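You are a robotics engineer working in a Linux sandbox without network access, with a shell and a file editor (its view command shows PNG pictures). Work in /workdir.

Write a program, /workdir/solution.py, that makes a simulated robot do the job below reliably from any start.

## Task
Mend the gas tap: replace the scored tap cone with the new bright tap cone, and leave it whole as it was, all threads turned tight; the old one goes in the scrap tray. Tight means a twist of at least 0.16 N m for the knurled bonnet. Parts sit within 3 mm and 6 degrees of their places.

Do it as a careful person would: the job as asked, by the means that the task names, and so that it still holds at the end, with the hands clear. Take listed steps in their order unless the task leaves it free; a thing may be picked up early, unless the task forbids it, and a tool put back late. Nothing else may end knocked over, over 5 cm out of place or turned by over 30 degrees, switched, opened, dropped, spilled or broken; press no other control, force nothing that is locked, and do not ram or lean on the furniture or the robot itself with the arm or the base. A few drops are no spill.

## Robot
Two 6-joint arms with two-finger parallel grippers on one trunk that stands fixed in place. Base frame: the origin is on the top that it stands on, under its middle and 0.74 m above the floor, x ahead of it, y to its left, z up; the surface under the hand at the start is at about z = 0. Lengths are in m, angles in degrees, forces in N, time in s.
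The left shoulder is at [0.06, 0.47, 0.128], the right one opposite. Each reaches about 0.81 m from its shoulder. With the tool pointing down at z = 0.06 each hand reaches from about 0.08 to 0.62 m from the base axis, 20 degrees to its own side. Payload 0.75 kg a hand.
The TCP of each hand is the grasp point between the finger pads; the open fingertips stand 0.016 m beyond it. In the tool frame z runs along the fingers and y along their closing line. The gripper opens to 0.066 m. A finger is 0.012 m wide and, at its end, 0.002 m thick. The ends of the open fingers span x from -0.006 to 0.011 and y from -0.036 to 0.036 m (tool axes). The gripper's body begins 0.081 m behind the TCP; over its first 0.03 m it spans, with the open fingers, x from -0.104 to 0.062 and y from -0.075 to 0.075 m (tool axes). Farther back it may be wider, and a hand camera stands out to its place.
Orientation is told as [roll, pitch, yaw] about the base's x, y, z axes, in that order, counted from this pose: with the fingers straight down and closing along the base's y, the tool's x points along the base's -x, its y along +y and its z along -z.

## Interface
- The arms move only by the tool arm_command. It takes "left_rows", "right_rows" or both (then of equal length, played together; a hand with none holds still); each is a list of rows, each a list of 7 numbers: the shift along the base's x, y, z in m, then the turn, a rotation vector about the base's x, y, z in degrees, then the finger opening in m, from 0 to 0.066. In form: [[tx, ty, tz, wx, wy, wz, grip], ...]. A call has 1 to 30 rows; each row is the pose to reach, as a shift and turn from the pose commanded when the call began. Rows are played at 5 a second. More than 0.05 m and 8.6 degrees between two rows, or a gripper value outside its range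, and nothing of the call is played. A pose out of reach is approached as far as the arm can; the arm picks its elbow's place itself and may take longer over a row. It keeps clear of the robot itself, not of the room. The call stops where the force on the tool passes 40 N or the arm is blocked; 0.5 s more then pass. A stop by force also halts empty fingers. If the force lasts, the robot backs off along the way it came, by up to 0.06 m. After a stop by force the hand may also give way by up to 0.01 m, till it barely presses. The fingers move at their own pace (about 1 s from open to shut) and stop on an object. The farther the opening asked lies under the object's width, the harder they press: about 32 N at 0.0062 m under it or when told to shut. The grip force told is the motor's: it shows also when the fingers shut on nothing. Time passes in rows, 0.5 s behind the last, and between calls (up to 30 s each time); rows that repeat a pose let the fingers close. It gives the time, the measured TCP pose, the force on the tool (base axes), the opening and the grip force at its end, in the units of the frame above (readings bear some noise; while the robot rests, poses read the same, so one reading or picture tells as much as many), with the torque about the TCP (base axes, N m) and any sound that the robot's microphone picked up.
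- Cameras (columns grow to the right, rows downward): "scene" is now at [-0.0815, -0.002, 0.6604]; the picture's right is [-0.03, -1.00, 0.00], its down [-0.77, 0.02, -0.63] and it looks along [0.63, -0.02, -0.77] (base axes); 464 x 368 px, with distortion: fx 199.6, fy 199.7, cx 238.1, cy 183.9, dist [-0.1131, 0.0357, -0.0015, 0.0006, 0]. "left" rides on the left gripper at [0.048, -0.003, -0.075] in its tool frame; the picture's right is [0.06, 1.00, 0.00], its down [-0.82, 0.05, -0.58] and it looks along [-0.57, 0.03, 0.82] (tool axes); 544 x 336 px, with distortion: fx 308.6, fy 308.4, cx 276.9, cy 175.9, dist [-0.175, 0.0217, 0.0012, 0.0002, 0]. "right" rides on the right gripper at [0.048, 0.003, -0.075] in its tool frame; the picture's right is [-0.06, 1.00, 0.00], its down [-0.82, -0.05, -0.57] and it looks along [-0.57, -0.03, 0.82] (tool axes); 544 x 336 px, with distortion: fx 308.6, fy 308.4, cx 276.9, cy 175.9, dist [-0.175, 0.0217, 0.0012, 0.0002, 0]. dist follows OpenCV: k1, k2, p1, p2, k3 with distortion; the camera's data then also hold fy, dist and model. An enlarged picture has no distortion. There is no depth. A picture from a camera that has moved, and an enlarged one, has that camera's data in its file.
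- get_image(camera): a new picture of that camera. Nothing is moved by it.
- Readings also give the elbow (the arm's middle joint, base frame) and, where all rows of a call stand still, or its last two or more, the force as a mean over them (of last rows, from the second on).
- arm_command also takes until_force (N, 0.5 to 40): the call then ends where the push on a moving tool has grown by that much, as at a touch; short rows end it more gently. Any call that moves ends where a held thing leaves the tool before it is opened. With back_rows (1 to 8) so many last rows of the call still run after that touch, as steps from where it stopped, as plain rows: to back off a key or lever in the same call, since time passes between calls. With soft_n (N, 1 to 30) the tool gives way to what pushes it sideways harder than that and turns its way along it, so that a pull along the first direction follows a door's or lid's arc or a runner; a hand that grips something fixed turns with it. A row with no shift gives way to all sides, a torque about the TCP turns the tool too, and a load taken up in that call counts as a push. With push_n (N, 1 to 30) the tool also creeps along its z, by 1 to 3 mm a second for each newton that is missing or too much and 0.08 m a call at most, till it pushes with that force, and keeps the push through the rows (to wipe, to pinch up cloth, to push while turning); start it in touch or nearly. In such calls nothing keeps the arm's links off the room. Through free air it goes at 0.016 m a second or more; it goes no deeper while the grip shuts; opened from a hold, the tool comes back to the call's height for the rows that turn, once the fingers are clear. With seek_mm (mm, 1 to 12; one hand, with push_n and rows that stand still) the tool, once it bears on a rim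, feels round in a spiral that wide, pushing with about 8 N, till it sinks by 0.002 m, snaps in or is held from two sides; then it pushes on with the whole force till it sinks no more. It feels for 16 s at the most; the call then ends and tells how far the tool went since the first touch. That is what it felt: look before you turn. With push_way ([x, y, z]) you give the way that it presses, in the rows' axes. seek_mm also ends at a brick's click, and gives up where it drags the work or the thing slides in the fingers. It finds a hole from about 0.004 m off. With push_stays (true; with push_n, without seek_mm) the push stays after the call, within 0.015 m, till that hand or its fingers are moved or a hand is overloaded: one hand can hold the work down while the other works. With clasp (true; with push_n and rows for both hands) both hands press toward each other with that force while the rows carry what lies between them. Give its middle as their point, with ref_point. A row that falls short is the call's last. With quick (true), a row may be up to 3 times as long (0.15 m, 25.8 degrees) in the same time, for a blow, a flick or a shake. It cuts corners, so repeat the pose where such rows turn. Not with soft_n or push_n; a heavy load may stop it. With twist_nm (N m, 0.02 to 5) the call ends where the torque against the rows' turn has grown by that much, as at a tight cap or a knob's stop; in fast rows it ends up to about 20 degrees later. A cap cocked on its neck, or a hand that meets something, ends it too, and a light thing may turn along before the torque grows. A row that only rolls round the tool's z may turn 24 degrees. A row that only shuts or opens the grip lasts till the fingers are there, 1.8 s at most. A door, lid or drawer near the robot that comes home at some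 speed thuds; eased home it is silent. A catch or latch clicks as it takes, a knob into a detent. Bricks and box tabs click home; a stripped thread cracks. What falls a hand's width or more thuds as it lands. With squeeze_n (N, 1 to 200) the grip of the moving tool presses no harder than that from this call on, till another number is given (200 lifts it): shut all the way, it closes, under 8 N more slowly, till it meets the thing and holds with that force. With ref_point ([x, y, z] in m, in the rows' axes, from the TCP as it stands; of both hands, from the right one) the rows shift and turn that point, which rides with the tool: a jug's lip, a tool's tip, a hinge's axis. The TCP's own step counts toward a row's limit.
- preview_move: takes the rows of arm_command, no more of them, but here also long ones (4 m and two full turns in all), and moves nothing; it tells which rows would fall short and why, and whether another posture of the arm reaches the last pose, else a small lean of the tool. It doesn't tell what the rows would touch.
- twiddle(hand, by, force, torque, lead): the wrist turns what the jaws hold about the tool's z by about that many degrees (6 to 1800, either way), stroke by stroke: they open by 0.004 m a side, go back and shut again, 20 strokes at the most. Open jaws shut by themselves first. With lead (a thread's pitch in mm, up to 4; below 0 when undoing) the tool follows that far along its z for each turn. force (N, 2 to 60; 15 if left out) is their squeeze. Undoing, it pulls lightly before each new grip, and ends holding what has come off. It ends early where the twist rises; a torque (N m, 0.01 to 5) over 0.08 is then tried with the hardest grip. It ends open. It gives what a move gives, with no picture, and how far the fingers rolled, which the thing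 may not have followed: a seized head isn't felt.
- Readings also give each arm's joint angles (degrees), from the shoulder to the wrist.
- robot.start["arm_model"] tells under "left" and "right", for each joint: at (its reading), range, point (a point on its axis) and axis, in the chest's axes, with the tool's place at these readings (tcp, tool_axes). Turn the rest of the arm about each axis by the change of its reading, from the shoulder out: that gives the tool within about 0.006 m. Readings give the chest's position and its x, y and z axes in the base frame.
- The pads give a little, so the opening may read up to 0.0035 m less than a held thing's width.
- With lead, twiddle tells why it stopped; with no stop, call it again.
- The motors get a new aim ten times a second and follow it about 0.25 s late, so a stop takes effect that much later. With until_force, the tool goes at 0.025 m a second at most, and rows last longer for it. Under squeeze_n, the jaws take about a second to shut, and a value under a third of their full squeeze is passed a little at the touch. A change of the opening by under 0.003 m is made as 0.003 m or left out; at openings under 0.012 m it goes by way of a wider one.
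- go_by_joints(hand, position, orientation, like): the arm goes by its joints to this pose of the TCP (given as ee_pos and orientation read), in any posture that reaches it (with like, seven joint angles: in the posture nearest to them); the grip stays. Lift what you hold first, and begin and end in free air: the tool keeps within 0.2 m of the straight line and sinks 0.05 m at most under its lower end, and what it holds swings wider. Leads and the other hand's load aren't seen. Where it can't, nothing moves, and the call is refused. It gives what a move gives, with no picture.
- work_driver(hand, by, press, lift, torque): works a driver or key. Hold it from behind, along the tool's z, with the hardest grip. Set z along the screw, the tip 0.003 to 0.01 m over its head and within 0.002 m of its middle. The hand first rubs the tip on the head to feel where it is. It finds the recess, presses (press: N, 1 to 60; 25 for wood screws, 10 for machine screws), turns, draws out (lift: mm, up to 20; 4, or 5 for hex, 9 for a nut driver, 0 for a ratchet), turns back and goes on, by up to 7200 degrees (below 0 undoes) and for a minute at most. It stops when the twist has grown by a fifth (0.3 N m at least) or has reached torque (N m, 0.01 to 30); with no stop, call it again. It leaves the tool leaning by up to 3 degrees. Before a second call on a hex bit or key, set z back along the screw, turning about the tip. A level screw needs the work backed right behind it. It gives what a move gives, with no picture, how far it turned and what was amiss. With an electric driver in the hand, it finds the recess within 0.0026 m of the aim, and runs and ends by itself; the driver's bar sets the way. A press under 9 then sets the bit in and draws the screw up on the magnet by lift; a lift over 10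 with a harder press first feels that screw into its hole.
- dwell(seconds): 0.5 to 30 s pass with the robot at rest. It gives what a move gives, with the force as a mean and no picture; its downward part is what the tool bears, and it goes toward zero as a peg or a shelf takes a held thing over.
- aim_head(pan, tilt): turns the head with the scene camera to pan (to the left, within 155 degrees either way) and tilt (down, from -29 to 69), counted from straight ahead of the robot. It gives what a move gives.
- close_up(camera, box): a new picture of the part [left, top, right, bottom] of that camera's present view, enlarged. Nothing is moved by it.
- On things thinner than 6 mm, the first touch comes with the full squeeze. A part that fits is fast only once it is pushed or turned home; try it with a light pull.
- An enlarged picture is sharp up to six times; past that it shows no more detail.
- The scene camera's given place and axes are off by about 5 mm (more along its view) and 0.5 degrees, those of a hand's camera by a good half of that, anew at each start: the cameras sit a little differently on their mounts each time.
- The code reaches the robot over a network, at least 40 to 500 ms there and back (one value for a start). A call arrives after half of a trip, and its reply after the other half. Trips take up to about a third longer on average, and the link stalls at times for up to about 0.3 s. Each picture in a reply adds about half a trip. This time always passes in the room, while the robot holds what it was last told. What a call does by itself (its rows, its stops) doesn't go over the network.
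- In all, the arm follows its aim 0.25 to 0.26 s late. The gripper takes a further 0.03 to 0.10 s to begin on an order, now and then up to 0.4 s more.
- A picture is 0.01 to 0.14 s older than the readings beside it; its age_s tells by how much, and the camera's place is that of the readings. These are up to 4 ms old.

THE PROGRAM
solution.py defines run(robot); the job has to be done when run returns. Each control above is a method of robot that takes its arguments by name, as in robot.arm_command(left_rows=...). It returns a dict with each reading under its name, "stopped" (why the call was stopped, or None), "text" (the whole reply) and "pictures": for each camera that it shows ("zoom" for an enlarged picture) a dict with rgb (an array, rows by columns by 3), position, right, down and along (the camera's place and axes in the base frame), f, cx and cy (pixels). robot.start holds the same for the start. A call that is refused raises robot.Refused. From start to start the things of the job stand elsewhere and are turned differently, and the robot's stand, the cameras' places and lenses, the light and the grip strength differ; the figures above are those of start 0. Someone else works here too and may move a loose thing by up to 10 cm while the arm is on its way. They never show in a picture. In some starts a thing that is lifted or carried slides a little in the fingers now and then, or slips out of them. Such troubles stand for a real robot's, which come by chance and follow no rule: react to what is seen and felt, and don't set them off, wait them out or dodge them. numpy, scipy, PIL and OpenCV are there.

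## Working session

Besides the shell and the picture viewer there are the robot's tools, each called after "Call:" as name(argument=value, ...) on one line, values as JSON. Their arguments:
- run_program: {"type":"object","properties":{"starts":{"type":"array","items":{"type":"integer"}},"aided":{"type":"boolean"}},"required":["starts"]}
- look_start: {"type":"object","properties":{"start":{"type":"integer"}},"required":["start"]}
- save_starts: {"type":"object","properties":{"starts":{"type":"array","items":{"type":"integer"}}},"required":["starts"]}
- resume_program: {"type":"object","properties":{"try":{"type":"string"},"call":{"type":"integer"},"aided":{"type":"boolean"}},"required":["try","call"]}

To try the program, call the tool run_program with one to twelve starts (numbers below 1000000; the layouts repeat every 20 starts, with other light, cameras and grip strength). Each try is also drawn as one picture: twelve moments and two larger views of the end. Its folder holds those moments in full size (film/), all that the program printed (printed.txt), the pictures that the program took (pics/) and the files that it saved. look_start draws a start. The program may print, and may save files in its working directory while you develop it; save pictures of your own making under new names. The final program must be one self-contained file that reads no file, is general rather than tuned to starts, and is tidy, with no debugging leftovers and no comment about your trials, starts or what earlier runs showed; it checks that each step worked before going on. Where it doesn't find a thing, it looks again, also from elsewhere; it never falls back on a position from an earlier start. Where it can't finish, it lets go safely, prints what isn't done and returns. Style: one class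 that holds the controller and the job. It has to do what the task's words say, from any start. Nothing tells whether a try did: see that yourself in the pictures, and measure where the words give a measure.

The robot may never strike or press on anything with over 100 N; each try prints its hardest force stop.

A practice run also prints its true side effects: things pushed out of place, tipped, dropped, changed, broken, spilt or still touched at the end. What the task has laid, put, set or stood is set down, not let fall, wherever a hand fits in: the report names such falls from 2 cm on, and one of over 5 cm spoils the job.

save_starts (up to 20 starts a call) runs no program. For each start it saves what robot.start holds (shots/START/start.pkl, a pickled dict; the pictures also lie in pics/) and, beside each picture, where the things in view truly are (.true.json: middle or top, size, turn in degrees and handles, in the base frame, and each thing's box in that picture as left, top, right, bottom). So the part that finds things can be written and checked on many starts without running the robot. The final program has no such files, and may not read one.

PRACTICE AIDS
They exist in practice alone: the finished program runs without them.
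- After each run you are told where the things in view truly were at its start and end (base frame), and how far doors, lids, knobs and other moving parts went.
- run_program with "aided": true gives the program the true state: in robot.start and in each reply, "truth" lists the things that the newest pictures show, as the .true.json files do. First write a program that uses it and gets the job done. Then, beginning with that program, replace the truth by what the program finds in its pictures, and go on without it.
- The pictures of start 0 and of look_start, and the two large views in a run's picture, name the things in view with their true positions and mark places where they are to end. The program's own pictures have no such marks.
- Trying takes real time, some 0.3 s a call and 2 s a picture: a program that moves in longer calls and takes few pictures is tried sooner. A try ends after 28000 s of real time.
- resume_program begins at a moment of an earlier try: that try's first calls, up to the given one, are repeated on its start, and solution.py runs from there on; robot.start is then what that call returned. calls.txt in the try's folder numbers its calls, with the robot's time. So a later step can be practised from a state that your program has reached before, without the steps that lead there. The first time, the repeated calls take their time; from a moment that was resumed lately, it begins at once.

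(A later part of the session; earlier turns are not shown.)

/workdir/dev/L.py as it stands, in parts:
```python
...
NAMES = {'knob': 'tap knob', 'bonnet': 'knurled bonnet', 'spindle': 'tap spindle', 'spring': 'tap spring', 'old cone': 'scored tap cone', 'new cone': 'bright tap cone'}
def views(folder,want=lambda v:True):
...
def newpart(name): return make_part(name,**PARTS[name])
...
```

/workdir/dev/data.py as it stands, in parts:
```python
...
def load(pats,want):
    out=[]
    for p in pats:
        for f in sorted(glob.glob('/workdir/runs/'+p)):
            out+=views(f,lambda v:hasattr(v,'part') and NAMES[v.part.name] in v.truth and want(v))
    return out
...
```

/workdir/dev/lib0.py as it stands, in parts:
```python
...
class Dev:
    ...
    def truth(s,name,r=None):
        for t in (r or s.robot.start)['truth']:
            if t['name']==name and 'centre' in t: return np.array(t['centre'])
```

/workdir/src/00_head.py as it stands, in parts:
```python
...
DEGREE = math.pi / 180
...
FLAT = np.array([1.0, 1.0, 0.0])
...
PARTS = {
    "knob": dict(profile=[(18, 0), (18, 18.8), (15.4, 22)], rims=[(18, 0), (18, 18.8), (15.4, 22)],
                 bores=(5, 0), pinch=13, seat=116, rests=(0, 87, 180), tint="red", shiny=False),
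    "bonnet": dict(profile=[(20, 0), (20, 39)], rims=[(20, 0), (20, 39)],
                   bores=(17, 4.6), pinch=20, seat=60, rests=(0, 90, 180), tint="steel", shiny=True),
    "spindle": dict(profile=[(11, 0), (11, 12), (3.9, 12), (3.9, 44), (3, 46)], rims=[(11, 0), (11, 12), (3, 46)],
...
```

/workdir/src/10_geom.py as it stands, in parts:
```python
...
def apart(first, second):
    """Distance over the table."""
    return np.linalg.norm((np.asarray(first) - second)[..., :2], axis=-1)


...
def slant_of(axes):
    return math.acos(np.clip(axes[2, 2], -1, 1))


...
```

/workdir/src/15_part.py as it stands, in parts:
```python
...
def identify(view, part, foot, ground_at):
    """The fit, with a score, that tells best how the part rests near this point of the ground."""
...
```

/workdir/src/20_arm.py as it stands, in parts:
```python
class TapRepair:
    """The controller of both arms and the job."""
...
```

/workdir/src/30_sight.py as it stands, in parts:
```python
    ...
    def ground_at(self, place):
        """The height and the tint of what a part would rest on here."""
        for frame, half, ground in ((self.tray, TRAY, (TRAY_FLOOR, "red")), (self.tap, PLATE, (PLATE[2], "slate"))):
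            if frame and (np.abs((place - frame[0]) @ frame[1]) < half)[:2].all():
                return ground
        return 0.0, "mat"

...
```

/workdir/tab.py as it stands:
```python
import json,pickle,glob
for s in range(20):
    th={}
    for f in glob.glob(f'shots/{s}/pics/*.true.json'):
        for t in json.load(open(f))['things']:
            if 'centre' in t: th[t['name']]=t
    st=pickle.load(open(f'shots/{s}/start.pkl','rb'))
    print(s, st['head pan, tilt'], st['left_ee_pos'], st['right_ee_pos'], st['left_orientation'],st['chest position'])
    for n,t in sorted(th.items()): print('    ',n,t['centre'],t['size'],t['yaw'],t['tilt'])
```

Call:
run_program(starts=[1,2,3,4,5,6,7,8,10,11,14,15], aided=true)

```text
start 1: the program ran to its end; ended at 706 s after 691 calls; force stops 0; side effects: none; picture: runs/032_start1/film.png
truly, at the start (base frame, m): bright tap cone middle [0.51, -0.07, 0.024], turned -59.0 degrees; knurled bonnet middle [0.38, -0.1, 0.079], turned -90.0 degrees; tap knob middle [0.38, -0.1, 0.127], turned -90.0 degrees; scrap tray top [0.401, -0.329, 0.006], turned -80.0 degrees; scrap tray middle [0.401, -0.329, 0.018], turned -80.0 degrees; leaflet middle [0.663, -0.11, 0.133], turned -87.0 degrees
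truly, at the end (base frame, m): bright tap cone middle [0.38, -0.1, 0.068], turned -97.0 degrees; knurled bonnet middle [0.38, -0.1, 0.08], turned 40.0 degrees; tap knob middle [0.38, -0.1, 0.127], turned -95.0 degrees; scored tap cone middle [0.404, -0.328, 0.03], turned -117.0 degrees; scrap tray top [0.401, -0.329, 0.006], turned -80.0 degrees; scrap tray middle [0.401, -0.329, 0.018], turned -80.0 degrees
The tap is mended.
done 706.1

start 2: the program ran to its end; ended at 673 s after 678 calls; force stops 0; side effects: none; picture: runs/032_start2/film.png
truly, at the start (base frame, m): bright tap cone middle [0.312, 0.092, 0.024], turned 94.0 degrees; knurled bonnet middle [0.28, -0.05, 0.079], turned -90.0 degrees; tap knob middle [0.28, -0.05, 0.127], turned -90.0 degrees; scrap tray top [0.317, -0.316, 0.006], turned -85.0 degrees; scrap tray middle [0.317, -0.316, 0.018], turned -85.0 degrees; leaflet middle [0.536, -0.022, 0.133], turned -82.0 degrees
truly, at the end (base frame, m): bright tap cone middle [0.28, -0.05, 0.068], turned 87.0 degrees; knurled bonnet middle [0.28, -0.05, 0.079], turned 119.0 degrees; tap knob middle [0.279, -0.05, 0.127], turned -94.0 degrees; scored tap cone middle [0.313, -0.321, 0.03], turned -121.0 degrees; scrap tray top [0.317, -0.316, 0.006], turned -85.0 degrees; scrap tray middle [0.317, -0.316, 0.018], turned -85.0 degrees
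The tap is mended.
done 672.8

start 3: the program ran to its end; ended at 863 s after 691 calls; force stops 0; side effects: none; picture: runs/032_start3/film.png
truly, at the start (base frame, m): bright tap cone middle [0.373, 0.054, 0.024], turned 85.0 degrees; knurled bonnet middle [0.38, -0.05, 0.079], turned -90.0 degrees; tap knob middle [0.38, -0.05, 0.127], turned -90.0 degrees; scrap tray top [0.288, -0.277, 0.006], turned -57.0 degrees; scrap tray middle [0.288, -0.277, 0.018], turned -57.0 degrees; leaflet middle [0.576, -0.103, 0.133], turned -88.0 degrees
truly, at the end (base frame, m): bright tap cone middle [0.38, -0.05, 0.068], turned 88.0 degrees; tap spindle middle [0.38, -0.05, 0.106], turned -90.0 degrees; knurled bonnet middle [0.38, -0.05, 0.079], turned 97.0 degrees; tap knob middle [0.38, -0.05, 0.127], turned -48.0 degrees; scored tap cone middle [0.292, -0.273, 0.03], turned -103.0 degrees; scrap tray top [0.288, -0.277, 0.006], turned -57.0 degrees; scrap tray middle [0.288, -0.277, 0.018], turned -57.0 degrees
The tap is mended.
done 862.7

start 4: the program ran to its end; ended at 692 s after 679 calls; force stops 0; side effects: none; picture: runs/032_start4/film.png
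truly, at the start (base frame, m): bright tap cone middle [0.366, 0.054, 0.024], turned 105.0 degrees; tap spindle middle [0.38, -0.05, 0.106], turned -90.0 degrees; knurled bonnet middle [0.38, -0.05, 0.079], turned -90.0 degrees; tap knob middle [0.38, -0.05, 0.127], turned -90.0 degrees; scrap tray top [0.392, -0.272, 0.006], turned -106.0 degrees; scrap tray middle [0.392, -0.272, 0.018], turned -106.0 degrees; leaflet middle [0.631, -0.125, 0.133], turned -102.0 degrees
truly, at the end (base frame, m): bright tap cone middle [0.38, -0.05, 0.068], turned 85.0 degrees; tap spindle middle [0.38, -0.05, 0.106], turned -90.0 degrees; knurled bonnet middle [0.38, -0.05, 0.079], turned 80.0 degrees; tap knob middle [0.38, -0.05, 0.127], turned -92.0 degrees; scored tap cone middle [0.398, -0.266, 0.03], turned -112.0 degrees; scrap tray top [0.392, -0.272, 0.006], turned -106.0 degrees; scrap tray middle [0.392, -0.272, 0.018], turned -106.0 degrees
The tap is mended.
done 692.3

start 5: the program ran to its end; ended at 612 s after 432 calls; force stops 0; side effects: none; picture: runs/032_start5/film.png
truly, at the start (base frame, m): bright tap cone middle [0.153, 0.115, 0.024], turned -49.0 degrees; knurled bonnet middle [0.28, 0.05, 0.079], turned -90.0 degrees; tap knob middle [0.28, 0.05, 0.127], turned -90.0 degrees; scrap tray top [0.368, -0.211, 0.006], turned -90.0 degrees; leaflet middle [0.46, 0.15, 0.133], turned -94.0 degrees; scrap tray middle [0.368, -0.211, 0.018], turned -90.0 degrees
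truly, at the end (base frame, m): bright tap cone middle [0.28, 0.049, 0.068], turned -89.0 degrees; tap spring middle [0.186, 0.255, 0.007], turned -77.0 degrees; tap spindle middle [0.178, -0.059, 0.023], turned -104.0 degrees; knurled bonnet middle [0.104, 0.201, 0.019], turned 88.0 degrees; tap knob middle [0.213, 0.199, 0.011], turned -89.0 degrees; scored tap cone middle [0.369, -0.206, 0.03], turned -116.0 degrees; scrap tray top [0.368, -0.211, 0.006], turned -90.0 degrees; scrap tray middle [0.368, -0.211, 0.018], turned -90.0 degrees; leaflet middle [0.46, 0.15, 0.133], turned -94.0 degrees
Stopped: no hand can get at the spring. Not done: put back the spring; put back the spindle; screw the bonnet tight; press the knob home.
done 611.3

start 6: the program ran to its end; ended at 722 s after 705 calls; force stops 0; side effects: none; picture: runs/032_start6/film.png
truly, at the start (base frame, m): bright tap cone middle [0.386, 0.105, 0.024], turned 70.0 degrees; knurled bonnet middle [0.28, 0.05, 0.079], turned -90.0 degrees; tap knob middle [0.28, 0.05, 0.127], turned -90.0 degrees; scrap tray top [0.15, -0.174, 0.006], turned -99.0 degrees; leaflet middle [0.547, -0.077, 0.133], turned -96.0 degrees; scrap tray middle [0.15, -0.174, 0.018], turned -99.0 degrees
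truly, at the end (base frame, m): tap spindle middle [0.28, 0.049, 0.106], turned -90.0 degrees; knurled bonnet middle [0.28, 0.05, 0.079], turned 95.0 degrees; tap knob middle [0.28, 0.049, 0.127], turned -133.0 degrees; scored tap cone middle [0.151, -0.175, 0.03], turned -84.0 degrees; scrap tray top [0.15, -0.174, 0.006], turned -99.0 degrees; scrap tray middle [0.15, -0.174, 0.018], turned -99.0 degrees
The tap is mended.
done 722.4

start 7: the program ran to its end; ended at 1290 s after 942 calls; force stops 0; side effects: none; picture: runs/032_start7/film.png
truly, at the start (base frame, m): bright tap cone middle [0.237, 0.211, 0.024], turned 154.0 degrees; knurled bonnet middle [0.33, 0.1, 0.079], turned -90.0 degrees; tap knob middle [0.33, 0.1, 0.127], turned -90.0 degrees; scrap tray top [0.2, -0.01, 0.006], turned -74.0 degrees; leaflet middle [0.542, 0.187, 0.133], turned -106.0 degrees; scrap tray middle [0.2, -0.01, 0.018], turned -74.0 degrees
truly, at the end (base frame, m): tap spindle middle [0.331, 0.1, 0.106], turned -91.0 degrees; knurled bonnet middle [0.33, 0.1, 0.079], turned 101.0 degrees; tap knob middle [0.182, 0.127, 0.011], turned -107.0 degrees; scored tap cone middle [0.199, -0.009, 0.03], turned -111.0 degrees; scrap tray top [0.2, -0.01, 0.006], turned -74.0 degrees; leaflet middle [0.542, 0.187, 0.133], turned -106.0 degrees; scrap tray middle [0.2, -0.01, 0.018], turned -74.0 degrees
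Stopped: the knob could not be brought to the tap. Not done: press the knob home.
done 1290.1

start 8: the program ran to its end; ended at 667 s after 677 calls; force stops 0; side effects: none; picture: runs/032_start8/film.png
truly, at the start (base frame, m): bright tap cone middle [0.444, 0.187, 0.024], turned 90.0 degrees; knurled bonnet middle [0.38, 0.05, 0.079], turned -90.0 degrees; tap knob middle [0.38, 0.05, 0.127], turned -90.0 degrees; scrap tray top [0.246, -0.146, 0.006], turned -117.0 degrees; scrap tray middle [0.246, -0.146, 0.018], turned -117.0 degrees; leaflet middle [0.632, 0.149, 0.133], turned -90.0 degrees
truly, at the end (base frame, m): knurled bonnet middle [0.38, 0.05, 0.079], turned 80.0 degrees; tap knob middle [0.38, 0.05, 0.127], turned -89.0 degrees; scored tap cone middle [0.248, -0.147, 0.03], turned -110.0 degrees; scrap tray top [0.246, -0.146, 0.006], turned -117.0 degrees; scrap tray middle [0.246, -0.146, 0.018], turned -117.0 degrees
The tap is mended.
done 667.3

start 10: the program ran to its end; ended at 684 s after 685 calls; force stops 0; side effects: none; picture: runs/032_start10/film.png
truly, at the start (base frame, m): bright tap cone middle [0.235, 0.088, 0.024], turned -87.0 degrees; knurled bonnet middle [0.33, 0.0, 0.079], turned -90.0 degrees; tap knob middle [0.33, 0.0, 0.127], turned -90.0 degrees; scrap tray top [0.303, -0.182, 0.006], turned -104.0 degrees; scrap tray middle [0.303, -0.182, 0.018], turned -104.0 degrees; leaflet middle [0.587, 0.095, 0.133], turned -75.0 degrees
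truly, at the end (base frame, m): tap spindle middle [0.331, 0.0, 0.106], turned -79.0 degrees; knurled bonnet middle [0.33, 0.0, 0.079], turned 90.0 degrees; tap knob middle [0.331, 0.0, 0.127], turned -87.0 degrees; scored tap cone middle [0.305, -0.181, 0.03], turned -101.0 degrees; scrap tray top [0.303, -0.182, 0.006], turned -104.0 degrees; scrap tray middle [0.303, -0.182, 0.018], turned -104.0 degrees
The tap is mended.
done 684.4

start 11: the program ran to its end; ended at 685 s after 673 calls; force stops 0; side effects: none; picture: runs/032_start11/film.png
truly, at the start (base frame, m): bright tap cone middle [0.3, 0.213, 0.024], turned -4.0 degrees; knurled bonnet middle [0.33, 0.1, 0.079], turned -90.0 degrees; tap knob middle [0.33, 0.1, 0.127], turned -90.0 degrees; scrap tray top [0.191, -0.118, 0.006], turned -102.0 degrees; scrap tray middle [0.191, -0.118, 0.018], turned -102.0 degrees; leaflet middle [0.57, 0.077, 0.133], turned -77.0 degrees
truly, at the end (base frame, m): knurled bonnet middle [0.33, 0.1, 0.079], turned 90.0 degrees; tap knob middle [0.33, 0.1, 0.127], turned -83.0 degrees; scored tap cone middle [0.19, -0.118, 0.03], turned -114.0 degrees; scrap tray top [0.191, -0.118, 0.006], turned -102.0 degrees; scrap tray middle [0.191, -0.118, 0.018], turned -102.0 degrees
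The tap is mended.
done 685.0

start 14: the program ran to its end; ended at 1015 s after 700 calls; force stops 0; side effects: none; picture: runs/032_start14/film.png
truly, at the start (base frame, m): bright tap cone middle [0.228, -0.079, 0.024], turned -78.0 degrees; tap spindle middle [0.38, -0.1, 0.106], turned -90.0 degrees; knurled bonnet middle [0.38, -0.1, 0.079], turned -90.0 degrees; tap knob middle [0.38, -0.1, 0.127], turned -90.0 degrees; scrap tray top [0.324, -0.295, 0.006], turned -108.0 degrees; scrap tray middle [0.324, -0.295, 0.018], turned -108.0 degrees; leaflet middle [0.661, 0.016, 0.133], turned -80.0 degrees
truly, at the end (base frame, m): bright tap cone middle [0.38, -0.1, 0.068], turned -97.0 degrees; knurled bonnet middle [0.38, -0.1, 0.079], turned 95.0 degrees; tap knob middle [0.38, -0.101, 0.127], turned -104.0 degrees; scored tap cone middle [0.328, -0.292, 0.03], turned -107.0 degrees; scrap tray top [0.324, -0.295, 0.006], turned -108.0 degrees; scrap tray middle [0.324, -0.295, 0.018], turned -108.0 degrees
The tap is mended.
done 1015.1

start 15: the program ran to its end; ended at 907 s after 718 calls; force stops 0; side effects: none; picture: runs/032_start15/film.png
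truly, at the start (base frame, m): bright tap cone middle [0.371, 0.213, 0.024], turned -53.0 degrees; knurled bonnet middle [0.33, -0.05, 0.079], turned -90.0 degrees; tap knob middle [0.33, -0.05, 0.127], turned -90.0 degrees; scrap tray top [0.203, -0.16, 0.006], turned -73.0 degrees; scrap tray middle [0.203, -0.16, 0.018], turned -73.0 degrees; leaflet middle [0.565, 0.013, 0.133], turned -73.0 degrees
truly, at the end (base frame, m): bright tap cone middle [0.33, -0.05, 0.068], turned -87.0 degrees; knurled bonnet middle [0.33, -0.05, 0.079], turned 85.0 degrees; tap knob middle [0.33, -0.05, 0.127], turned -94.0 degrees; scored tap cone middle [0.208, -0.158, 0.03], turned -82.0 degrees; scrap tray top [0.203, -0.16, 0.006], turned -73.0 degrees; scrap tray middle [0.203, -0.16, 0.018], turned -73.0 degrees
The tap is mended.
done 906.9
```

```bash
cd /workdir; python3 dev/tab.py runs/032_start5 runs/032_start7 runs/032_start14 runs/032_start15 runs/032_start6 runs/032_start1
```

```text
== runs/032_start5
 CALIBRATE10 FIND22 s
33 knob table        |l-62 m m <46  pop> c c m
79 bonnet table      |l-62 m m c c m
175 spindle table    |l-62 m m c c m
218 spring table     |l-62 m m c c m
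267 old cone tray    |r67 L12>12 CALIBRATE269 m m c c m
334 new cone tap     |l-76 L0>-0 s m m c c m
376 line_up True     -89.0/90 m m m
407 spring tap       |l-48 APPROACH407! s m!(-25,-46,1 t0/0) GIVE_UP412 FIND418 s |l-4 L52>-38 APPROACH425! s
   Stopped: no hand can get at the spring. Not done: put back the spring; put back the spindle; screw the bonnet tight; press the knob home. done 611.3
== runs/032_start7
 CALIBRATE10 FIND22 s
33 knob table        |l-55 m m <47  pop> c c m
83 bonnet table      |l-55 m m c c m
185 spindle table    |l-55 m m c c m
235 spring table     |l-55 m m c c m
281 old cone tray    |l-55 m m c c m
330 new cone tap     |l-57 L0>-0 s m m c c m
369 line_up True     87.0/91 m m m
399 spring tap       |l-43 L0>-0 s m m c c m
437 spindle tap      |l-17 L0>-0 s m m c c m
473 bonnet tap       |l-81 L0>-0 s m m c c m
521 screw_on True    m m m
600 knob tap         |l-72 L0>-0 APPROACH600! s! FIND606 s! s! s(10,86,-14 t0/87) |l-73 L0>-0 APPROACH633! s!(10,86,-14 t0/87) FIND640 s!(10,86,-14 t0/87) s(11,86,-14 t0/87) |l-74 L0>-0 APPROACH660! s!(11,86,-14 t0/87) FIND667 s!(11,86,-14 t0/87) s!(11,86,-14 t0/87) s(11,86,-14 t0/87) |l-74 L0>-0 APPROACH694! s!(11,86,-14 t0/87) FIND701 s!(11,86,-14 t0/87) s!(11,86,-14 t0/87) s(-24,76,-14 t0/87) |l-163 APPROACH728! s!(-24,76,-14 t0/87) FIND734 s(-12,85,-13 t0/87) |l23 APPROACH748! s!(-12,85,-13 t0/87) FIND754 s!(-12,85,-13 t0/87) s(14,87,-14 t0/87) |l-74 L0>-0 APPROACH774! s |l-72 APPROACH781! s! FIND787 s! s(9,85,-14 t0/87) |l-74 L0>-0 APPROACH807! s!(9,85,-14 t0/87) FIND814 s!(9,85,-14 t0/87) s(10,86,-14 t0/87) |l-74 L0>-0 APPROACH834! s!(10,86,-14 t0/87) FIND841 s(-12,86,-14 t0/87) |l-71 APPROACH855! s!(-12,86,-14 t0/87) FIND861 s!(-12,86,-14 t0/87) s(13,87,-14 t0/87) |l-74 L0>-0 APPROACH881! s |l-72 APPROACH888!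 s! FIND894 s! s! s(14,87,-14 t0/87) |l-74 L0>-0 APPROACH921! s |l-72 APPROACH928! s(-12,86,-14 t0/87) |l-71 APPROACH934! s!(-12,86,-14 t0/87)
   Stopped: the knob could not be brought to the tap. Not done: press the knob home. done 1290.1
== runs/032_start14
 CALIBRATE10 FIND22 s
27 knob table        |r48 m m <41  pop> c c m
76 bonnet table      |r48 m m c c(2,-4,0 t0/0) m(1,-5,0 t0/0)
181 spindle table    |r48 m m c c m(5,4,-0 t0/0)
230 spring table     |r48 m m c c m
278 old cone tray    |r48 m m c c m
327 new cone tap     |r66 L0>-0 s m m c c m
371 line_up True     -97.0/-90 m m m
407 spring tap       |r20 L0>-0 s m m c c m
447 spindle tap      |r31 L0>-0 APPROACH447! s!(5,4,-0 t0/0) FIND453 s!(5,4,-0 t0/0) s |r31 L0>-0 s m m c c m
511 bonnet tap       |r75 L0>-0 s(2,-5,-0 t0/0) m(2,-5,-0 t0/0) m(2,-5,0 t0/0) c(2,-4,1 t0/0) c m
556 screw_on True    m m m
627 knob tap         |r116 s m m c c m
667 press_home True  m m <684  snap> m
   The tap is mended. done 1015.1
== runs/032_start15
 CALIBRATE10 FIND22 CALIBRATE30 s
45 knob table        |r59 m m <58  pop> c c m
90 bonnet table      |r59 m m c c m
194 spindle table    |r59 m m c c m
243 spring table     |r59 m m c c m
290 old cone tray    |r59 m m c c m
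337 new cone tap     |l-10 L12>12 s m m c c m
383 line_up True     -86.0/90 m m m
416 spring tap       |r56 s m m c c LOWER443! slide443:blocked c m
469 spindle tap      |r77 L0>-0 s m m c c m
507 bonnet tap       |r40 L0>-0 s m m c c m
551 screw_on True    m m m
630 knob tap         |r45 s m m c c LOWER657! slide657:blocked c m
683 press_home True  m m <702  snap> m
   The tap is mended. done 906.9
== runs/032_start6
 CALIBRATE10 FIND22 s
27 knob table        |l-62 m m <44  pop> c c m
76 bonnet table      |l-62 m m c c m(4,2,-1 t0/0)
175 spindle table    |l-62 m m c c m
219 spring table     |l-62 m m c(-1,1,6 t0/0) c(-0,-1,6 t0/0) m
268 old cone tray    |r67 L12>12 CALIBRATE270 m m c c m
338 new cone tap     |l-62 L0>-0 s m m c c m
383 line_up True     91.0/90 m m m
420 spring tap       |l-44 s m m c c m
460 spindle tap      |l-27 L0>-0 s(1,-4,0 t0/0) m m c c m
494 bonnet tap       |l-86 L0>-0 s m(4,2,0 t0/0) m(4,1,-0 t0/0) c c m
543 screw_on True    m m m
615 knob tap         |l-99 L0>-0 APPROACH615! s m!(32,70,0 t0/0) GIVE_UP620 FIND626 s |l-54 L0>-0 s m m c c m
672 press_home True  m m <689  snap> m
   The tap is mended. done 722.4
== runs/032_start1
 CALIBRATE10 FIND22 s
33 knob table        |r49 m m <47  pop> c c m
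83 bonnet table      |r49 m m c c m
180 spindle table    |r49 m m c c m
226 spring table     |r49 m m c c m
272 old cone tray    |r49 m m c c m
322 new cone tap     |r12 L12>12 s m m c c m
378 line_up True     -96.0/-90 m m m
412 spring tap       |r73 L0>-0 s m m c c m
451 spindle tap      |r43 s m m c c m
487 bonnet tap       |r88 L0>-0 s m m c c m
536 screw_on True    m m m
608 knob tap         |r66 L0>-0 s m m c c m
647 press_home True  m m <675  snap> m
   The tap is mended. done 706.1
```

```bash
cd /workdir && awk '/^bring\[407\]/,0' runs/032_start5/log.txt | cut -c1-220 | head -80; echo; awk '/^bring\[600\]/,0' runs/032_start7/log.txt | cut -c1-220 | head -90; grep survey runs/032_start7/log.txt runs/032_start5/log.txt
```

```text
bring[407] spring tap ...
  plan[407] spring tap -> hold left c0.0 yaw-48 lean0>0 open45 tap s0
  take[407] spring hold left c0.0 yaw-48 lean0>0 open45 tap s0 -> False
    approach[407] spring hold left c0.0 yaw-48 lean0>0 open45 tap s0 -> False
      sight[408] l spring (209.5,301.5,6.3) -> True | truth-est (1.7,0.5,1.0) tilt 0/0 yaw -71.0/-0
        .spot_part [(209.5,301.5,0.0) (296.5,274.5,0.0) (254.5,232.5,0.0) (293.5,232.5,0.0)]
        .identify fit 0.75/41 score 0.91 (210.5,300.9,6.0) s0 y-177
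      measure[411] l spring -> False | truth-est (-25.3,-46.5,1.0) tilt 0/0 yaw -77.0/-0
        .fit_part fit 0.00/0 (210.5,300.9,6.0) s0 y-177
        likeness[412] v spring fit 0.00/0 (210.5,300.9,6.0) s0 y-177 -> 0
      give_up[412] spring hold left c0.0 yaw-48 lean0>0 open45 tap s0 -> False
        slide[413] l (210.8,300.7,91.6) -> None | tcp (211.0,300.2,91.8) tilt 0.1 F [0, 0, -5] Mz 0.04 gap 44.8
  find[418] spring -> None
    .spot_part [(375.5,354.9,0.0) (183.5,252.9,0.0) (252.5,267.9,0.0) (297.5,225.9,0.0)]
    .identify fit 1.00/18 score 0.98 (378.7,354.7,8.5) s90 y84
    .identify fit 0.89/31 score 0.67 (184.2,252.1,8.3) s90 y53
    .identify fit 0.62/21 score 0.42 (254.5,266.9,8.4) s90 y81
    .identify fit 0.76/26 score 0.54 (295.1,224.9,8.3) s90 y-1
    go_and_look[420] (378.7,354.7,8.5) -> l
    sight[421] l spring (378.7,354.7,8.5) -> True
      .spot_part [(297.7,234.7,0.0) (255.7,236.2,0.0) (300.7,276.7,0.0) (431.2,357.7,0.0)]
      .identify fit 0.53/16 score 0.26 (300.8,275.9,8.4) s90 y-180
      .identify fit 0.58/14 score 0.42 (301.1,235.6,8.4) s90 y176
      .identify fit 0.52/15 score 0.35 (254.8,235.6,8.4) s90 y2
  plan[425] spring tap -> hold left c4.7 yaw-4 lean52>-38 open45 table s0
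  take[425] spring hold left c4.7 yaw-4 lean52>-38 open45 table s0 -> False
    approach[425] spring hold left c4.7 yaw-4 lean52>-38 open45 table s0 -> False
      sight[426] l spring (301.1,235.6,8.4) -> True
        .spot_part [(244.9,109.1,0.0) (270.2,120.4,0.0) (298.1,113.9,0.0) (376.1,316.6,0.0)]
        .identify fit 0.54/19 score 0.54 (261.0,121.3,16.4) s90 y1
        .identify fit 0.39/16 score 0.31 (303.7,121.5,16.3) s90 y178
        .identify fit 0.44/15 score 0.44 (256.5,121.6,16.3) s90 y-173
  plan[430] spring tap ...

bring[600] knob tap ...
  plan[600] knob tap -> hold left c0.0 yaw-72 lean0>-0 open64 tap s0
  take[600] knob hold left c0.0 yaw-72 lean0>-0 open64 tap s0 -> False
    approach[600] knob hold left c0.0 yaw-72 lean0>-0 open64 tap s0 -> False
      sight[601] l knob (169.7,128.2,10.8) -> False | truth-est (1.0,1.0,0.2) tilt 0/0 yaw -107.0/-17
        .spot_part [(154.7,21.7,0.0) (183.2,53.2,0.0) (198.5,11.0,0.0) (217.8,41.6,0.0)]
        .identify fit 0.26/20 score 0.26 (182.7,43.6,24.6) s87 y20
        .identify fit 0.18/13 score 0.14 (215.4,41.6,24.4) s87 y18
        .identify fit 0.14/11 score 0.14 (151.7,33.7,24.5) s87 y25
        .identify fit 0.05/4 score 0.04 (190.8,1.4,24.7) s87 y-2
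  find[606] knob -> None | truth-est (10.0,85.9,-13.5) tilt 0/87 yaw -107.0/107
    .spot_part [(154.2,-11.8,0.0) (146.3,31.9,0.0) (168.7,9.1,0.0) (199.5,-25.9,0.0)]
    .identify fit 0.26/26 score 0.22 (144.2,-23.9,24.6) s87 y17
    .identify fit 0.37/37 score 0.31 (134.4,40.8,24.6) s87 y16
    .identify fit 0.28/22 score 0.22 (179.5,0.1,24.5) s87 y-13
    .identify fit 0.12/8 score 0.12 (202.0,-34.1,24.5) s87 y-156
    .spot_part [(157.5,-95.0,0.0)]
    .identify fit 0.52/30 score 0.32 (168.2,-85.9,24.5) s87 y-74
    .spot_part [(133.8,33.6,0.0) (164.4,-48.6,0.0) (157.3,1.4,0.0) (179.8,23.3,0.0)]
    .identify fit 0.47/36 score 0.32 (129.5,46.1,24.6) s87 y107
    .identify fit 0.31/30 score 0.28 (154.3,-58.5,24.6) s87 y25
    .identify fit 0.25/19 score 0.22 (145.8,-9.5,24.6) s87 y-69
    .identify fit 0.14/10 score 0.14 (182.5,22.4,17.0) s0 y-92
    .spot_part [(171.0,128.0,0.0)]
    .identify fit 0.92/67 score 0.91 (171.3,128.3,11.1) s0 y-12
    .spot_part []
    .spot_part []
    .spot_part []
    go_and_look[614] (171.3,128.3,11.1) -> l
    sight[615] l knob (171.3,128.3,11.1) -> False | truth-est (1.0,1.0,0.2) tilt 0/0 yaw -107.0/-17
      .spot_part [(155.7,19.7,0.0) (183.3,53.3,0.0) (202.6,11.0,0.0) (218.9,36.5,0.0)]
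      .identify fit 0.24/18 score 0.24 (184.8,44.6,24.7) s87 y21
      .identify fit 0.19/14 score 0.15 (212.6,40.9,24.4) s87 y-166
      .identify fit 0.17/14 score 0.17 (168.8,30.1,16.9) s0 y175
      .identify fit 0.07/6 score 0.06 (196.1,-0.4,24.5) s87 y95
    go_and_look[620] (168.2,-85.9,24.5) -> l
    sight[621] l knob (168.2,-85.9,24.5) -> False | truth-est (1.0,1.0,0.2) tilt 0/0 yaw -107.0/-17
      .spot_part [(151.2,-26.9,0.0) (171.2,-45.2,0.0) (180.2,-10.9,0.0) (215.6,-28.3,0.0)]
      .identify fit 0.12/9 score 0.09 (165.0,-55.2,24.6) s87 y104
      .identify fit 0.19/15 score 0.15 (145.8,-35.6,24.6) s87 y-73
      .identify fit 0.04/3 score 0.04 (205.4,-21.6,24.6) s87 y-47
      .identify fit 0.06/4 score 0.04 (180.2,-14.1,24.5) s87 y-34
    go_and_look[626] (129.5,46.1,24.6) -> l
    sight[628] l knob (129.5,46.1,24.6) -> True | truth-est (10.0,85.9,-13.5) tilt 0/87 yaw -107.0/107
      .spot_part [(173.0,-1.9,0.0) (167.3,39.5,0.0) (190.2,-33.1,0.0) (189.7,16.9,0.0)]
      .identify fit 0.42/38 score 0.40 (160.7,43.3,24.5) s87 y107
      .identify fit 0.03/2 score 0.02 (179.2,-3.5,24.5) s87 y38
      .identify fit 0.12/8 score 0.12 (201.4,23.0,24.4) s87 y109
      .identify fit 0.12/12 score 0.09 (188.9,-32.8,24.5) s87 y-69
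  plan[633] knob tap -> hold left c3.6 yaw-73 lean0>-0 open64 table s-87
  take[633] knob hold left c3.6 yaw-73 lean0>-0 open64 table s-87 -> False
    approach[633] knob hold left c3.6 yaw-73 lean0>-0 open64 table s-87 -> False
      sight[635] l knob (160.7,43.3,24.5) -> False | truth-est (10.0,85.9,-13.5) tilt 0/87 yaw -107.0/107
        .spot_part [(145.7,38.8,0.0) (167.7,-12.4,0.0) (164.9,14.3,0.0) (194.5,-11.4,0.0)]
        .identify fit 0.18/13 score 0.16 (140.3,27.6,24.5) s87 y18
        .identify fit 0.13/13 score 0.07 (168.8,26.5,24.4) s87 y-96
        .identify fit 0.09/7 score 0.07 (177.3,-9.6,24.5) s87 y68
        .identify fit 0.13/10 score 0.08 (184.1,-14.1,24.6) s87 y24
  find[640] knob -> None | truth-est (10.7,86.2,-13.6) tilt 0/87 yaw -107.0/106
    .spot_part [(145.7,-4.7,0.0) (143.2,23.5,0.0) (165.2,-61.7,0.0) (189.6,-41.8,0.0)]
    .identify fit 0.26/26 score 0.23 (134.6,-8.9,24.6) s87 y-13
    .identify fit 0.30/22 score 0.30 (134.4,29.8,24.4) s87 y-75
    .identify fit 0.19/19 score 0.18 (155.0,-60.3,24.6) s87 y22
    .identify fit 0.21/16 score 0.18 (196.9,-60.1,24.7) s87 y-163
    .spot_part [(159.0,-95.0,0.0)]
    .identify fit 0.50/29 score 0.32 (168.2,-85.8,24.5) s87 y-74
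    .spot_part [(133.8,33.6,0.0) (164.4,-48.6,0.0) (157.3,1.4,0.0) (178.9,24.2,0.0)]
    .identify fit 0.51/38 score 0.33 (129.5,46.1,24.6) s87 y107
    .identify fit 0.23/23 score 0.23 (153.1,-55.5,24.6) s87 y14
    .identify fit 0.26/19 score 0.22 (144.6,-6.1,24.5) s87 y108
    .identify fit 0.22/16 score 0.22 (167.2,31.8,17.0) s0 y107
    .spot_part [(171.0,128.0,0.0)]
    .identify fit 0.92/67 score 0.91 (171.3,128.4,11.1) s0 y-65
    .spot_part []
    .spot_part []
    .spot_part []
    go_and_look[648] (171.3,128.4,11.1) -> l
    sight[649] l knob (171.3,128.4,11.1) -> False | truth-est (10.0,85.9,-13.5) tilt 0/87 yaw -107.0/107
      .spot_part [(155.7,19.8,0.0) (183.3,53.4,0.0) (202.8,10.5,0.0) (219.5,35.8,0.0)]
      .identify fit 0.23/18 score 0.23 (185.1,44.6,24.5) s87 y19
      .identify fit 0.19/14 score 0.16 (210.5,40.5,24.3) s87 y-166
      .identify fit 0.26/19 score 0.26 (162.8,26.3,24.3) s87 y19
      .identify fit 0.06/5 score 0.05 (196.0,-0.2,24.5) s87 y93
    go_and_look[654] (129.5,46.1,24.6) -> l
    sight[655] l knob (129.5,46.1,24.6) -> True | truth-est (10.7,86.2,-13.6) tilt 0/87 yaw -107.0/106
      .spot_part [(173.0,-1.9,0.0) (167.5,39.6,0.0) (190.7,-32.7,0.0) (189.7,16.9,0.0)]
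      .identify fit 0.42/38 score 0.42 (160.0,43.0,24.6) s87 y106
      .identify fit 0.04/3 score 0.03 (179.9,-5.5,24.5) s87 y39
      .identify fit 0.12/8 score 0.12 (202.2,21.9,24.5) s87 y108
      .identify fit 0.04/3 score 0.03 (185.3,-21.1,24.6) s87 y-179
runs/032_start7/log.txt:survey[3]  -> None tap (318.7,102.2,0.0) 0.5 true (330.0,100.0,0.0) tray [(195.0,-6.0,0.0) []] leaf [(442.7,214.2,0.0) []] free 1943 main left
runs/032_start5/log.txt:survey[3]  -> None tap (279.1,49.4,0.0) 0.5 true (280.0,50.0,0.0) tray [(369.0,-210.0,0.0) []] leaf [(367.1,169.4,0.0) []] free 1382 main left
```

View /workdir/runs/032_start7/film.png

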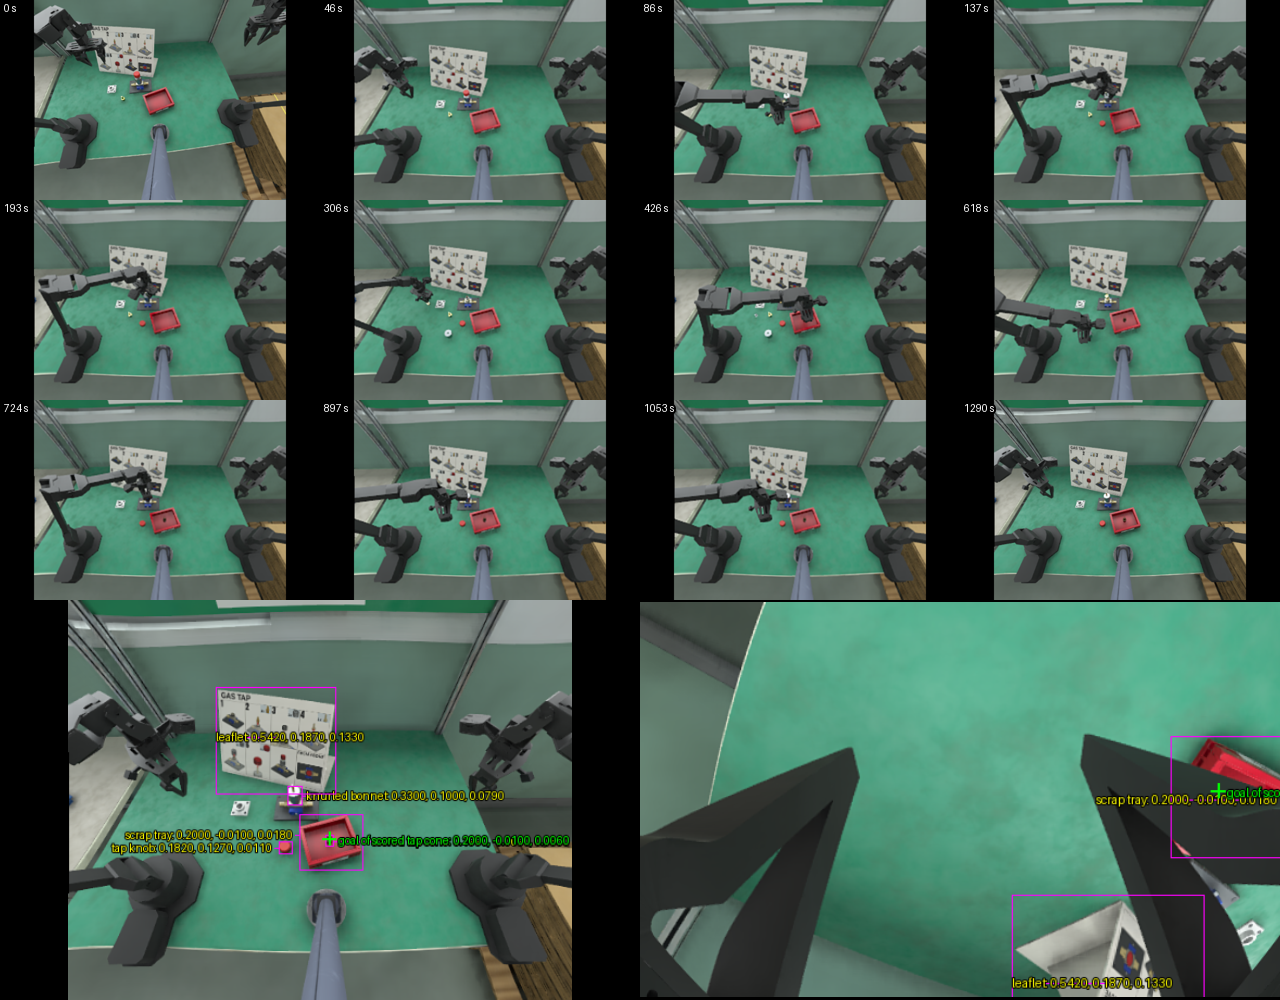

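```bash
cd /workdir && cat dev/data.py dev/spot.py | head -80; cat > dev/scores.py <<'EOF'
import sys; sys.path.insert(0,'/workdir/dev')
from L import *
from multiprocessing import Pool
def jobof(folder):
    st=pickle.load(open(folder+'/states.pkl','rb')); d,tap=pickle.loads(st[sorted(st)[0]])
    job=TapRepair.__new__(TapRepair); vars(job).update(d); return job
def one(folder):
    out=[]; job=jobof(folder)
    for v in views(folder,lambda v:'sight' in v.stack and v.cam=='zoom'):
        part=newpart(v.part.name); t=v.truth.get(NAMES[part.name])
        o,a=v.pose; c=o+a[:,2]*(part.half-o[2])/a[2,2]; foot=c*FLAT
        f=identify(v,part,foot,job.ground_at)
        true=None if t is None else np.array(t['centre'])-v.true_tap+v.tap[0]
        ok=true is not None and apart(true,f.place)<0.015
        out.append((part.name,ok,f.score,f.support,f.count,v.tag,job.ground_at(foot)[1],round(slant_of(f.axes)/DEGREE)))
    return out
if __name__=='__main__':
    R=sum(Pool(2).map(one,sys.argv[1:]),[])
    for n in PARTS:
        for ok in (True,False):
            r=sorted([x for x in R if x[0]==n and x[1]==ok],key=lambda x:x[2],reverse=not ok)
            print(n,ok,len(r),' '.join('%.2f/%.2f(%s,%s)'%(x[2],x[3],x[5],x[6][0]) for x in r[:7]))
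EOF
export OMP_NUM_THREADS=1 OPENBLAS_NUM_THREADS=1; time python3 dev/scores.py runs/031_* runs/032_*
```

```text
# part views with truth; lying parts get their direction by a search at the true place
from L import *
def true_middle(v):
    t=v.truth.get(NAMES[v.part.name])
    return None if t is None else (np.array(t['centre'])-v.true_tap+v.tap[0], t['tilt'])
def load(pats,want):
    out=[]
    for p in pats:
        for f in sorted(glob.glob('/workdir/runs/'+p)):
            out+=views(f,lambda v:hasattr(v,'part') and NAMES[v.part.name] in v.truth and want(v))
    return out
def best_stance(v,part):
    p,t=true_middle(v)
    if t<10 or t>170: return p,stance(0,t*DEGREE)
    best=[]
    for y in np.radians(np.arange(0,360,15)):
        A=stance(y,t*DEGREE); s,q,_=match(v,part_marks(part,A,v.pose[0]-p),p+grid(.004,.004,0,step=.002)); best.append((s,y,q))
    fits=[]
    for s,y,q in sorted(best,key=lambda e:-e[0])[:6]:
        f=fit_part(v,part,(q,stance(y,t*DEGREE)),[3*MM,3*MM,0,0,0,.2]); fits.append((f.support*s,f.place,f.axes))
    return max(fits,key=lambda e:e[0])[1:]
from data import *
import time
from multiprocessing import Pool
mode=sys.argv[1]; names=sys.argv[2].split(',') if len(sys.argv)>2 else None
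def want(v):
    if v.stack[-1]!='drop' or (names and v.part.name not in names): return False
    hand=hasattr(v,'gap')
    return dict(wide=hand and v.cam!='zoom',zoom=hand and v.cam=='zoom',scene=not hand and v.focal[0]>500)[mode]
V=load(['030_*[0-9]'],want)
def one(k):
    v=V[k]; part=newpart(v.part.name); p,t=true_middle(v); t0=time.time()
    feet=[p*FLAT+(.005,.004,0)] if mode=='zoom' else spot_part(v,part,p+(.011,.007,0),.12,stances(part,45*DEGREE))
    fits=sorted((f for foot in feet for f in identify(v,part,foot,stances(part,12*DEGREE))),key=lambda f:-f.score)
    def ok(f):
        s=slant_of(f.axes)/DEGREE
        return apart(f.place,p)<.012 and (abs(s-t)<20 or (part.name=='spring' and abs(180-s-t)<20))
    good=[f for f in fits if ok(f)]; bad=[f for f in fits if not ok(f)]
    def d(f): return '%.2f s%3.0f d%3.0f %s'%(f.score,slant_of(f.axes)/DEGREE,apart(f.place,p)*1e3,np.array(f.terms))
    line='%-11s %-8s t%3d z%2.0f %s | %s | %s'%(v.tag,part.name,t,p[2]*1e3,'OK ' if fits and ok(fits[0]) else 'BAD',d(good[0]) if good else '-',d(bad[0]) if bad else '-')
    im=crop(v,project(v,p+.035*circle(8)@v.pose[1].T),size=260,pad=0,flip=hasattr(v,'gap'),text='%s t%d'%(v.tag,t))
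    if fits and hasattr(fits[0],'edges'):
        c=project(v,p+.035*circle(8)@v.pose[1].T); im=crop(v,np.concatenate([c,np.clip(project(v,fits[0].edges[::2,0],fits[0].pose),c.min(0),c.max(0))]),size=260,pad=0,flip=hasattr(v,'gap'),text='%s t%d'%(v.tag,t))
    return line,bool(fits and ok(fits[0])),im,time.time()-t0,(good[0].score if good else 0,bad[0].score if bad else 0),part.name
cv2.setNumThreads(1)
R=Pool(2).map(one,range(len(V)),1)
for r in R:
    if not r[1] or r[4][0]<.25: print(r[0])
for n in sorted(set(r[5] for r in R)):
    X=np.array([r[4] for r in R if r[5]==n]); print(n,len(X),'ok',sum(r[1] for r in R if r[5]==n),'good',np.percentile(X[:,0],[0,10,50]),'bad',np.percentile(X[:,1],[50,90,100]),'t %.1f'%np.mean([r[3] for r in R if r[5]==n]))
ims=[r[2] for r in R if not r[1] or r[4][0]<.25]
if ims: sheet(ims[:30],6)
knob True 0 
knob False 180 0.43/0.43(032s7#714,r) 0.43/0.43(032s7#827,r) 0.42/0.42(032s7#619,r) 0.42/0.42(032s7#767,r) 0.41/0.41(032s7#653,r) 0.41/0.41(032s7#893,r) 0.41/0.42(032s7#680,r)
bonnet True 0 
bonnet False 15 0.14/0.26(031s9#493,m) 0.09/0.22(032s8#479,m) 0.05/0.25(032s2#477,m) 0.01/0.10(031s0#499,m) 0.01/0.24(032s3#466,m) 0.00/0.13(032s4#478,m) 0.00/0.09(031s12#471,m)
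spindle True 5 0.00/0.00(032s14#450,m) 0.00/0.00(032s14#451,m) 0.00/0.00(032s14#452,m) 0.08/0.25(032s14#449,m) 0.17/0.39(031s9#453,m)
spindle False 22 0.09/0.25(032s3#432,m) 0.09/0.20(032s4#446,m) 0.08/0.31(031s13#462,m) 0.08/0.26(032s14#476,m) 0.07/0.17(032s15#471,m) 0.07/0.17(031s0#464,m) 0.06/0.29(032s8#440,m)
spring True 0 
spring False 22 0.29/0.47(032s5#409,m) 0.17/0.31(031s0#424,m) 0.12/0.29(032s15#418,m) 0.09/0.38(032s7#401,m) 0.00/0.06(031s12#398,m) 0.00/0.17(031s13#421,m) 0.00/0.05(031s9#418,m)
old cone True 0 
old cone False 0 
new cone True 6 0.14/0.23(032s6#341,m) 0.18/0.34(032s14#329,m) 0.19/0.35(032s10#323,m) 0.21/0.40(031s13#346,m) 0.24/0.41(031s9#334,m) 0.80/0.83(032s5#337,m)
new cone False 29 0.46/0.71(032s15#44,m) 0.31/0.58(032s7#32,m) 0.29/0.41(032s3#324,m) 0.28/0.42(032s4#334,m) 0.26/0.45(031s0#343,m) 0.25/0.31(032s2#316,m) 0.24/0.36(031s12#313,m)
real	1m36.087s
user	1m54.348s
sys	0m2.758s
```

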